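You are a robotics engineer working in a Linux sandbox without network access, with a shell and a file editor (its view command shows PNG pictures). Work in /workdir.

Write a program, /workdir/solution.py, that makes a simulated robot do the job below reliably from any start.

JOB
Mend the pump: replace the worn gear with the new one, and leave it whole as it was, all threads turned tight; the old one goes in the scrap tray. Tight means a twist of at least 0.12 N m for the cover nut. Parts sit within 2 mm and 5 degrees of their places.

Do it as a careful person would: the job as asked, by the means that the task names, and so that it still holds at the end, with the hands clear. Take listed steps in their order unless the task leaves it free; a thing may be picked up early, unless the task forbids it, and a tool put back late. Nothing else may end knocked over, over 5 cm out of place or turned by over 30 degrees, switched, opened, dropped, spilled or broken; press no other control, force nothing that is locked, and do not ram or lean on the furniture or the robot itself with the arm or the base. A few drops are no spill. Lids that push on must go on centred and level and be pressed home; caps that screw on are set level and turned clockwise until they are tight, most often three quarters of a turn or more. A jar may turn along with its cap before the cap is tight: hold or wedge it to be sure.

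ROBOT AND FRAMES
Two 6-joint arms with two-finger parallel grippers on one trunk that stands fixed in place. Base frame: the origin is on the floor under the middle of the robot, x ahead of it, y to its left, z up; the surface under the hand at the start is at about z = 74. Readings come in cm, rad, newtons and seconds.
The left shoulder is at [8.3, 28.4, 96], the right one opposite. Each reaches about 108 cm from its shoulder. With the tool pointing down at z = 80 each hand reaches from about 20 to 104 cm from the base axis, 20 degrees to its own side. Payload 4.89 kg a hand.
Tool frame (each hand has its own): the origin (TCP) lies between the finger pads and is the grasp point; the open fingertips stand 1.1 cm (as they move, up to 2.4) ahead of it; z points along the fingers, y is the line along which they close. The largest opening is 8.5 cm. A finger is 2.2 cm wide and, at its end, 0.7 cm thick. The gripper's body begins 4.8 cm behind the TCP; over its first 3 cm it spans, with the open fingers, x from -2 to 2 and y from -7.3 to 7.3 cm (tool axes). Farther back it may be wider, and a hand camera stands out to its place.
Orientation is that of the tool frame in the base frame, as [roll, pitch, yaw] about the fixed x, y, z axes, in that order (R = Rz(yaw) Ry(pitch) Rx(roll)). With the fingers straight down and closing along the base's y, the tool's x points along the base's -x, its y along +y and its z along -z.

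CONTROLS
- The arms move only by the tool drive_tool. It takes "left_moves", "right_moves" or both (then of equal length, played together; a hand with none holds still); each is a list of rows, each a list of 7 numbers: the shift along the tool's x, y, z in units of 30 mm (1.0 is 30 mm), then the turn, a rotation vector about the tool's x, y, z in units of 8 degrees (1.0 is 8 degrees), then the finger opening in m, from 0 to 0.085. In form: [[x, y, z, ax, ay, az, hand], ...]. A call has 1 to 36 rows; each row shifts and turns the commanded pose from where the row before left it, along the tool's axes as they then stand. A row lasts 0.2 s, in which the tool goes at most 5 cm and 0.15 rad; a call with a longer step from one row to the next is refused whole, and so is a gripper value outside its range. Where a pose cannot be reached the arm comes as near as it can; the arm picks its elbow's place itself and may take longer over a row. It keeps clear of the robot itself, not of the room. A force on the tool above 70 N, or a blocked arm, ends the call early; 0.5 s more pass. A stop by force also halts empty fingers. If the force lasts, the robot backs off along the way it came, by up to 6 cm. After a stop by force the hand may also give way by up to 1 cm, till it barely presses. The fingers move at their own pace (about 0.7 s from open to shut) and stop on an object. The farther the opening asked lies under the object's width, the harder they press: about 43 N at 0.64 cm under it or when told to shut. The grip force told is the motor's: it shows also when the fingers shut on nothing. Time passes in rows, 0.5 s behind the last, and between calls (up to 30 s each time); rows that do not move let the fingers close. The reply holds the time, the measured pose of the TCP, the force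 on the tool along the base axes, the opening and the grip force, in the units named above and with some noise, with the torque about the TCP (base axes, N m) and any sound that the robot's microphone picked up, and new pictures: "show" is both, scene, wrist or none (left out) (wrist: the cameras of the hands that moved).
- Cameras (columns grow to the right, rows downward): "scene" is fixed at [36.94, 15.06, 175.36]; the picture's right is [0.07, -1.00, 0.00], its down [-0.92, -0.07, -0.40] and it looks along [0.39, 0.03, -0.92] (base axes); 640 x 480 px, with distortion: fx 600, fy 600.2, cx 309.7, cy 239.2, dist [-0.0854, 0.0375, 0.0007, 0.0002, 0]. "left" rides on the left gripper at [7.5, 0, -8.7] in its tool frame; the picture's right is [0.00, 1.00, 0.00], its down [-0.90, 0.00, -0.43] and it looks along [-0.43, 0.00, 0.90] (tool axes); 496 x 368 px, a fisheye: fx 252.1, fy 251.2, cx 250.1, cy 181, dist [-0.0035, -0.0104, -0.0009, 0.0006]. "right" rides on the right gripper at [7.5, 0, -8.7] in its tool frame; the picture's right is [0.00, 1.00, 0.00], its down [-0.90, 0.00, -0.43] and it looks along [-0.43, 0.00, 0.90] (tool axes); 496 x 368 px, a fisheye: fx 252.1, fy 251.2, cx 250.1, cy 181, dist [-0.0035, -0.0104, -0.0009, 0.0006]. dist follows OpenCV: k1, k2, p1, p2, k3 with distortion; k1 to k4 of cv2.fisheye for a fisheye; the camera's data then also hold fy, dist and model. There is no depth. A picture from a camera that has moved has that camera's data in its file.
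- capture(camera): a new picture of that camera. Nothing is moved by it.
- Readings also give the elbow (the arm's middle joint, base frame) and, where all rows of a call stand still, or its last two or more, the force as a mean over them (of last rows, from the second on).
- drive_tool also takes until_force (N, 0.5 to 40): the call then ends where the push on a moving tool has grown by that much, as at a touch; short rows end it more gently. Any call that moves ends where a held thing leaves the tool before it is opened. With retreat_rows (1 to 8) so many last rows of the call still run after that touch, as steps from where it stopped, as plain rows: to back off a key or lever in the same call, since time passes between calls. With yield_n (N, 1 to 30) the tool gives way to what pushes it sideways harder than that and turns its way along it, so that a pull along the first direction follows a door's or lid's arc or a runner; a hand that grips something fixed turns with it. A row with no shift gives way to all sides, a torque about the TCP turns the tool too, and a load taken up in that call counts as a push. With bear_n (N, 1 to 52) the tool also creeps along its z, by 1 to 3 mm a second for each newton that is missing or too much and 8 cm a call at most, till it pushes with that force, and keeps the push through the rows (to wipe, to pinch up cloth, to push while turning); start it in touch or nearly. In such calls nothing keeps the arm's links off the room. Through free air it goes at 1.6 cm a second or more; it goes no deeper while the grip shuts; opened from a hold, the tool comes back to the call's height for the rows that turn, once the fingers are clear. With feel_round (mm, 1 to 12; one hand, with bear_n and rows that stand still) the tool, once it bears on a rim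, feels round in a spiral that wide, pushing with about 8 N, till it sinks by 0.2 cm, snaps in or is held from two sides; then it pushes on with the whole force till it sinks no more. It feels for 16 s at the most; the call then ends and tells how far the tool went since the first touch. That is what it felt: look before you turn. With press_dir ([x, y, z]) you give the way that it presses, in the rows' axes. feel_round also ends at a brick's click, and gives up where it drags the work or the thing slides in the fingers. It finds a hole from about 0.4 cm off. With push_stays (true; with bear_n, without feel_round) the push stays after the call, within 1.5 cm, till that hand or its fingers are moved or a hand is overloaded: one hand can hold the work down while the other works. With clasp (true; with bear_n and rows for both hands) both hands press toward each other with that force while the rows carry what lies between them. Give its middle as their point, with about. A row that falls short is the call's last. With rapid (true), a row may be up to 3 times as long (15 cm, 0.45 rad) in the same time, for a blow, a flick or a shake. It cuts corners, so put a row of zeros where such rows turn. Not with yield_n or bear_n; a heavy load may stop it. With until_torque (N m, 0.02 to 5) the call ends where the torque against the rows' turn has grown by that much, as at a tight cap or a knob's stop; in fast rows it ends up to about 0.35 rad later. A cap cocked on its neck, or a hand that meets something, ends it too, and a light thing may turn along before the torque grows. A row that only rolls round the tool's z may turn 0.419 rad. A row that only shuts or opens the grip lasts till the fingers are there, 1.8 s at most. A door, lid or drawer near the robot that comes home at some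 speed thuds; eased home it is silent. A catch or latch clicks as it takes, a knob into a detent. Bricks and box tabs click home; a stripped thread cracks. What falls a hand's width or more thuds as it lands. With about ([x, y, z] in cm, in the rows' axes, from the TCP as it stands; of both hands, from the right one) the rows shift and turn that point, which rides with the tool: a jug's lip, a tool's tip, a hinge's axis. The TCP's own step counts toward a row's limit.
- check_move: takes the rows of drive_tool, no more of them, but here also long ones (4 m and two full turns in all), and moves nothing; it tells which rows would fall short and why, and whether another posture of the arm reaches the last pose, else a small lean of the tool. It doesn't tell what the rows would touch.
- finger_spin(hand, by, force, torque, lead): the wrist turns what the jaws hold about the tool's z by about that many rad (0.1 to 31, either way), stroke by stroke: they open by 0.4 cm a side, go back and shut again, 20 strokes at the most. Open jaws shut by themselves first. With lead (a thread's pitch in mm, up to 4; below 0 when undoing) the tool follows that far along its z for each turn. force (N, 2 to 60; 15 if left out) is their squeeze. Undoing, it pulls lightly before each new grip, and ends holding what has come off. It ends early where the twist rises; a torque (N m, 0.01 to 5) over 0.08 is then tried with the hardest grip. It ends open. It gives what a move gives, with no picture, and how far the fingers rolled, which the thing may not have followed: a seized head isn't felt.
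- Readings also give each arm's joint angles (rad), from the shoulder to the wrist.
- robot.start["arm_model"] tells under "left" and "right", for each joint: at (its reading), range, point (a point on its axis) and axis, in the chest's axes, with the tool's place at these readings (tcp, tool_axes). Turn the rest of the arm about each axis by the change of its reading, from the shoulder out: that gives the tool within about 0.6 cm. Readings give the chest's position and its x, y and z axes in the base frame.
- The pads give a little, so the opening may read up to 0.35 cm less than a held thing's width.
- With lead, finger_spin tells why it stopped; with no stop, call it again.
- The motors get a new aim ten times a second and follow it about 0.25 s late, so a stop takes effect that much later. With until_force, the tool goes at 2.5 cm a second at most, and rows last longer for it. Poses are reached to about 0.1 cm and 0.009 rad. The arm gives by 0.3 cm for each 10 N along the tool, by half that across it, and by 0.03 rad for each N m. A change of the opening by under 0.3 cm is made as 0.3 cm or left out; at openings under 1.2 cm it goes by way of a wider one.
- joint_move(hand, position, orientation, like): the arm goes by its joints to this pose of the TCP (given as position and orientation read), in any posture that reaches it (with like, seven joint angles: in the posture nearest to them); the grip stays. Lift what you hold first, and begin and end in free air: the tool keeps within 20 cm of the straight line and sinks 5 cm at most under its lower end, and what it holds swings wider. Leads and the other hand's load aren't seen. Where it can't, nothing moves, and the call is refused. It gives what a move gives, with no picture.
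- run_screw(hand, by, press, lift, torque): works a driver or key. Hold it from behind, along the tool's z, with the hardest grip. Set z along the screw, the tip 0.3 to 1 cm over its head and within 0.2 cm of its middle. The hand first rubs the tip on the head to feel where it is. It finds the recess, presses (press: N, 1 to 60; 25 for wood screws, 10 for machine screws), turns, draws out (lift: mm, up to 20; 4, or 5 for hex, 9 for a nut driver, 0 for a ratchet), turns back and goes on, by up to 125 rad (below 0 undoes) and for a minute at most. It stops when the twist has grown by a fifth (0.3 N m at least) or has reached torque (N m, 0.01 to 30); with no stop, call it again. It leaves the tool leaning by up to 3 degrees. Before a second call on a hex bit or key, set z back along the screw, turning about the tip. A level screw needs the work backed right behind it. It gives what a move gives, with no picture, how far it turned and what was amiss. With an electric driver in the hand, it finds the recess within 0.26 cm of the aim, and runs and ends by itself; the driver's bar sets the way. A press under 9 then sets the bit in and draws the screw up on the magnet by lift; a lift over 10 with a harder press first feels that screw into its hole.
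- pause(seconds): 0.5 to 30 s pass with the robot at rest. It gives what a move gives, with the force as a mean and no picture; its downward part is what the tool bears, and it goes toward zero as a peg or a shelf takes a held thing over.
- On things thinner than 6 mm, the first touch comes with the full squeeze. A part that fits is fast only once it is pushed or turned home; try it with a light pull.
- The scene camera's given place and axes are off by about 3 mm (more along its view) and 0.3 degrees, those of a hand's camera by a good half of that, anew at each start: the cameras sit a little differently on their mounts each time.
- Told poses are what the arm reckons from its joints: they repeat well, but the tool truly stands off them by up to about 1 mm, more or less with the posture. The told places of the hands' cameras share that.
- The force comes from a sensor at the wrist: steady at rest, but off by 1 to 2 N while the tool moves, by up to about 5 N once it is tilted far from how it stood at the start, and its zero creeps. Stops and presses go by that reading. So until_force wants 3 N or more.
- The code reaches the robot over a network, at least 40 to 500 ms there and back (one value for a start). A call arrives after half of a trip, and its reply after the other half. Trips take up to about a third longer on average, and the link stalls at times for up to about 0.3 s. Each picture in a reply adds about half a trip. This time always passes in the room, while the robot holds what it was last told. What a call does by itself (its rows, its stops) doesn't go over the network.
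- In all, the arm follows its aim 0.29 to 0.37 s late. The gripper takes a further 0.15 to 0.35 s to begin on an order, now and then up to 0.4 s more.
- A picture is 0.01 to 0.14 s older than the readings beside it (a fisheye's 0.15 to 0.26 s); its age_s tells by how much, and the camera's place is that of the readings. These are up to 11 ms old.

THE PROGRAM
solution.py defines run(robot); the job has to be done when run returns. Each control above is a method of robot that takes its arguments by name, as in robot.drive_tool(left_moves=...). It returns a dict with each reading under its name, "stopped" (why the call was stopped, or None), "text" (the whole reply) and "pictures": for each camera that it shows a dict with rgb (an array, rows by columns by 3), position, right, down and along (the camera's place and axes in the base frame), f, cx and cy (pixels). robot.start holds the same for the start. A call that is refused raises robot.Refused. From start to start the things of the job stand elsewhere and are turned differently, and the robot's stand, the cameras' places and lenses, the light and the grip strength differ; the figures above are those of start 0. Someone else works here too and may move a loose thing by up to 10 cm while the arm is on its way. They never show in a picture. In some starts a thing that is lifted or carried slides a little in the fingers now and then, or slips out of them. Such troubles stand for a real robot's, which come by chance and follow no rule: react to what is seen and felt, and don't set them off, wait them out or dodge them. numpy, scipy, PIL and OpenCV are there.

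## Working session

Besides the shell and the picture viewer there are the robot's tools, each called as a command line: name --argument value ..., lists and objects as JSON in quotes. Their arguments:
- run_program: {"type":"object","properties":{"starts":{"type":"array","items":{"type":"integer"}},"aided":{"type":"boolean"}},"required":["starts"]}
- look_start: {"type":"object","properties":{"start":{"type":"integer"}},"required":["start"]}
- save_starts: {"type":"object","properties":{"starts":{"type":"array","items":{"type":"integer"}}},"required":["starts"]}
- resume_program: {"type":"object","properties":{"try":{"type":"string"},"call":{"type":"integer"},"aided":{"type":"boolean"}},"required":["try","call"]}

Start 0 reads:
time: 0.0
left_position: [55.49, 36.8, 109.3]
left_orientation: [-3.141, -0.002, 3.14]
left_contact_force: [0.0, 0.0, 0.0]
left_wrist_torque: [0.0, 0.0, 0.0]
left_width: 8.52
left_grip_force: 0.0
left_joint angles: [-0.168, -0.021, 0.0, 1.719, 1.696, 1.571, -0.171]
left_elbow: [5.19, 41.2, 138.5]
right_position: [55.56, -7.47, 110.73]
right_orientation: [-3.141, 0.002, -3.141]
right_contact_force: [0.0, 0.0, 0.0]
right_wrist_torque: [0.0, 0.0, 0.0]
right_width: 8.52
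right_grip_force: 0.1
right_joint angles: [0.386, 0.232, 0.0, 1.401, 1.634, 1.571, 0.386]
right_elbow: [14.8, -37.69, 137.38]
chest position: [-0.01, 0.01, 95.99]
chest axes: [[1.0, 0.0, 0.0], [0.0, 1.0, 0.0], [0.0, 0.0, 1.0]]
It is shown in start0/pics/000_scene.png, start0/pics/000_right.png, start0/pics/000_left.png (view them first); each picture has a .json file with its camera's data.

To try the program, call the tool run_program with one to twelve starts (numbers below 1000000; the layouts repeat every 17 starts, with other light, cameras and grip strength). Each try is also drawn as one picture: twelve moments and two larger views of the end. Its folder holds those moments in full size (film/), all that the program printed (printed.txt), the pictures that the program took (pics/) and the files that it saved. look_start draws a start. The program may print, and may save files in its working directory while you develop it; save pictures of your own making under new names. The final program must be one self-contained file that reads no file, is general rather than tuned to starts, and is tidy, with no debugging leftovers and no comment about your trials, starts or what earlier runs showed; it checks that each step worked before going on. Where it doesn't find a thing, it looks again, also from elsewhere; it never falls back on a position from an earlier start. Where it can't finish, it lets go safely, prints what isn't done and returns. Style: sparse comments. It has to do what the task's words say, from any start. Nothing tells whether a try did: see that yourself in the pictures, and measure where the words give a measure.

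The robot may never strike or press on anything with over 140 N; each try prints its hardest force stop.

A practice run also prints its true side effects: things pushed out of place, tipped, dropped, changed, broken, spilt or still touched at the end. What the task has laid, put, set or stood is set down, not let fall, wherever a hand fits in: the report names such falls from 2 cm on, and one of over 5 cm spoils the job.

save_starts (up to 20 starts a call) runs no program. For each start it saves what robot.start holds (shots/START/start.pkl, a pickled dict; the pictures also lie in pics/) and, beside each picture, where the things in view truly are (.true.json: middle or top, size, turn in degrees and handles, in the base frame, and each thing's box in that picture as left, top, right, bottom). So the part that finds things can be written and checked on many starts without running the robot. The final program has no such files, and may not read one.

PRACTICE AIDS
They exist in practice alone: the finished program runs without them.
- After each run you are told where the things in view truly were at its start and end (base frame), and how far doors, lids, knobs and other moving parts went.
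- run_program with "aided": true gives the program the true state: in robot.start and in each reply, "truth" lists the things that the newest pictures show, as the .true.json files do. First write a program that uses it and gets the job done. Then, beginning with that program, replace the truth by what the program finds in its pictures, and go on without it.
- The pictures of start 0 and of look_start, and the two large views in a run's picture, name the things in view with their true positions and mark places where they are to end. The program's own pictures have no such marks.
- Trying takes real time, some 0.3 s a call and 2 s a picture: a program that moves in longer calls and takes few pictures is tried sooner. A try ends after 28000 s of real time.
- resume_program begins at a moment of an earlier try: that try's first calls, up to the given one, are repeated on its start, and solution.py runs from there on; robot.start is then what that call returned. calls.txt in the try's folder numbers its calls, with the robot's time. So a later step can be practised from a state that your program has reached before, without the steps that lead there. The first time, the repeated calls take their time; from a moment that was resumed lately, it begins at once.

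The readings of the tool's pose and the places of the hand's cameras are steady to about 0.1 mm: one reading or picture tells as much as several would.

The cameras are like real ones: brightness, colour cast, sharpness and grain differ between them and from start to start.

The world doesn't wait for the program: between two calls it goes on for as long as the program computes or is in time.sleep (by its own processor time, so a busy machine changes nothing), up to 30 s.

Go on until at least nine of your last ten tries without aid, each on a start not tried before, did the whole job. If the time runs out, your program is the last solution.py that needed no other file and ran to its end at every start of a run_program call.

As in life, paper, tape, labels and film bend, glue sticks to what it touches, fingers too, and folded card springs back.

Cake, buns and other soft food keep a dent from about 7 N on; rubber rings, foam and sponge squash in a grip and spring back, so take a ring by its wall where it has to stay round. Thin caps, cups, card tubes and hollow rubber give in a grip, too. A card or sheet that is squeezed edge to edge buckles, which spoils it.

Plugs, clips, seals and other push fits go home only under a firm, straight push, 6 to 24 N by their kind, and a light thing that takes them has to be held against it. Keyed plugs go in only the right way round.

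```bash
cd /workdir; ls -laR . | head -50; cat start0/pics/*.json
```

```text
.:
total 16
drwxr-xr-x  4 agent agent 4096 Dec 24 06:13 .
drwxr-xr-x 22 root  root  4096 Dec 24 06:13 ..
drwxr-xr-x  2 agent agent 4096 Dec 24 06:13 pics
drwxr-xr-x  3 agent agent 4096 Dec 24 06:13 start0

./pics:
total 8
drwxr-xr-x 2 agent agent 4096 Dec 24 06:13 .
drwxr-xr-x 4 agent agent 4096 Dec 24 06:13 ..

./start0:
total 12
drwxr-xr-x 3 agent agent 4096 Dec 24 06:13 .
drwxr-xr-x 4 agent agent 4096 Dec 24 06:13 ..
drwxr-xr-x 2 agent agent 4096 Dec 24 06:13 pics

./start0/pics:
total 980
drwxr-xr-x 2 agent agent   4096 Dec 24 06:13 .
drwxr-xr-x 3 agent agent   4096 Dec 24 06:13 ..
-rw-r--r-- 1 agent agent    271 Jan  1  1970 000_left.json
-rw-r--r-- 1 agent agent 241689 Jan  1  1970 000_left.png
-rw-r--r-- 1 agent agent    271 Jan  1  1970 000_right.json
-rw-r--r-- 1 agent agent 286858 Jan  1  1970 000_right.png
-rw-r--r-- 1 agent agent    272 Jan  1  1970 000_scene.json
-rw-r--r-- 1 agent agent 442783 Jan  1  1970 000_scene.png
{"position": [47.98, 36.81, 117.99], "right": [0.002, 1.0, 0.0002], "down": [0.9038, -0.0019, 0.4279], "along": [0.4279, -0.0007, -0.9038], "f": 252.1, "cx": 250.1, "cy": 181.0, "fy": 251.2, "dist": [-0.0035, -0.0104, -0.0009, 0.0006], "model": "fisheye", "age_s": 0.232}{"position": [48.09, -7.49, 119.51], "right": [0.0001, 1.0, 0.0007], "down": [0.9026, -0.0004, 0.4304], "along": [0.4304, 0.0006, -0.9026], "f": 252.1, "cx": 250.1, "cy": 181.0, "fy": 251.2, "dist": [-0.0035, -0.0104, -0.0009, 0.0006], "model": "fisheye", "age_s": 0.221}{"position": [36.94, 15.06, 175.36], "right": [0.075, -0.9972, 0.0], "down": [-0.916, -0.0689, -0.3952], "along": [0.3941, 0.0296, -0.9186], "f": 600.0, "cx": 309.7, "cy": 239.2, "fy": 600.2, "dist": [-0.0854, 0.0375, 0.0007, 0.0002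, 0], "model": "radial", "age_s": 0.088}
```

View /workdir/start0/pics/000_scene.png

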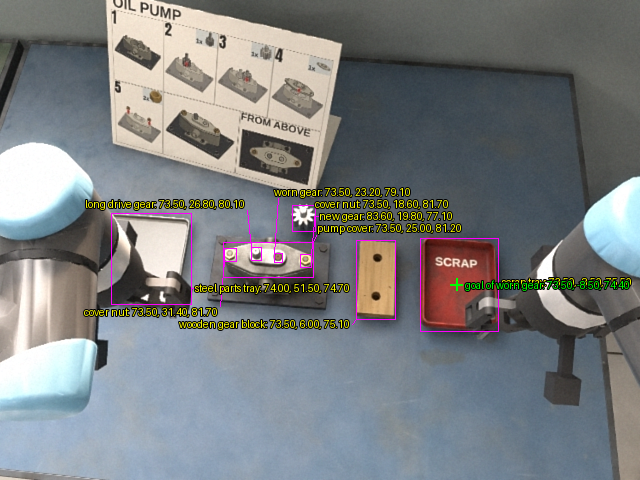

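View /workdir/start0/pics/000_right.png

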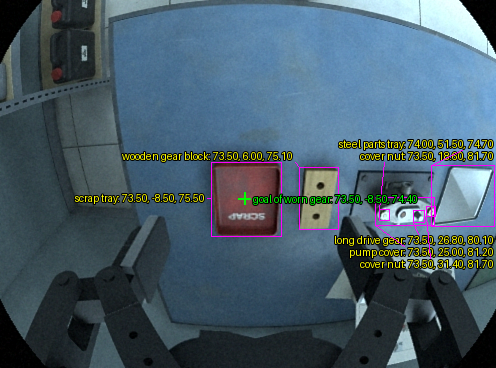

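View /workdir/start0/pics/000_left.png

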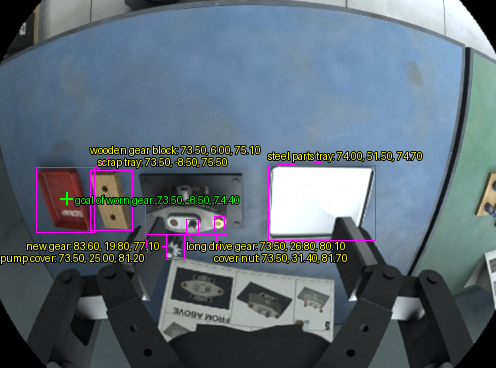

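save_starts --starts '[0,1,2,3,4,5,6,7,8,9,10,11,12,13,14,15,16]'

```text
shots/0: start.pkl, pics/000_scene.true.json, pics/000_right.true.json, pics/000_left.true.json
shots/1: start.pkl, pics/000_scene.true.json, pics/000_right.true.json, pics/000_left.true.json
shots/2: start.pkl, pics/000_scene.true.json, pics/000_right.true.json, pics/000_left.true.json
shots/3: start.pkl, pics/000_scene.true.json, pics/000_right.true.json, pics/000_left.true.json
shots/4: start.pkl, pics/000_scene.true.json, pics/000_right.true.json, pics/000_left.true.json
shots/5: start.pkl, pics/000_scene.true.json, pics/000_right.true.json, pics/000_left.true.json
shots/6: start.pkl, pics/000_scene.true.json, pics/000_right.true.json, pics/000_left.true.json
shots/7: start.pkl, pics/000_scene.true.json, pics/000_right.true.json, pics/000_left.true.json
shots/8: start.pkl, pics/000_scene.true.json, pics/000_right.true.json, pics/000_left.true.json
shots/9: start.pkl, pics/000_scene.true.json, pics/000_right.true.json, pics/000_left.true.json
shots/10: start.pkl, pics/000_scene.true.json, pics/000_right.true.json, pics/000_left.true.json
shots/11: start.pkl, pics/000_scene.true.json, pics/000_right.true.json, pics/000_left.true.json
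shots/12: start.pkl, pics/000_scene.true.json, pics/000_right.true.json, pics/000_left.true.json
shots/13: start.pkl, pics/000_scene.true.json, pics/000_right.true.json, pics/000_left.true.json
shots/14: start.pkl, pics/000_scene.true.json, pics/000_right.true.json, pics/000_left.true.json
shots/15: start.pkl, pics/000_scene.true.json, pics/000_right.true.json, pics/000_left.true.json
shots/16: start.pkl, pics/000_scene.true.json, pics/000_right.true.json, pics/000_left.true.json
```

```bash
cd /workdir; nproc; free -g; python3 -c "import cv2, scipy, numpy; print(cv2.__version__, scipy.__version__, numpy.__version__)"; python3 --version; pip list 2>/dev/null | head -50
```

```text
2
               total        used        free      shared  buff/cache   available
Mem:               3           0           3           0           0           3
Swap:              0           0           0
4.12.0 1.16.1 2.3.5
Python 3.13.15
```

```bash
cd /workdir; mkdir -p v; python3 -c "
import cv2, numpy as np
ims=[cv2.imread(f'shots/{i}/pics/000_scene.png') for i in range(17)]
for k in range(3):
    sub=ims[k*6:k*6+6]
    while len(sub)<6: sub.append(np.zeros_like(ims[0]))
    cv2.imwrite(f'v/sc{k}.png',np.vstack([np.hstack(sub[:3]),np.hstack(sub[3:])]))
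im=ims[0]
cv2.imwrite('v/card.png',cv2.resize(im[0:200,90:360],None,fx=5,fy=5,interpolation=cv2.INTER_CUBIC))
cv2.imwrite('v/pump.png',cv2.resize(im[190:340,190:410],None,fx=6,fy=6,interpolation=cv2.INTER_CUBIC))
"
```

```text
(no output)
```

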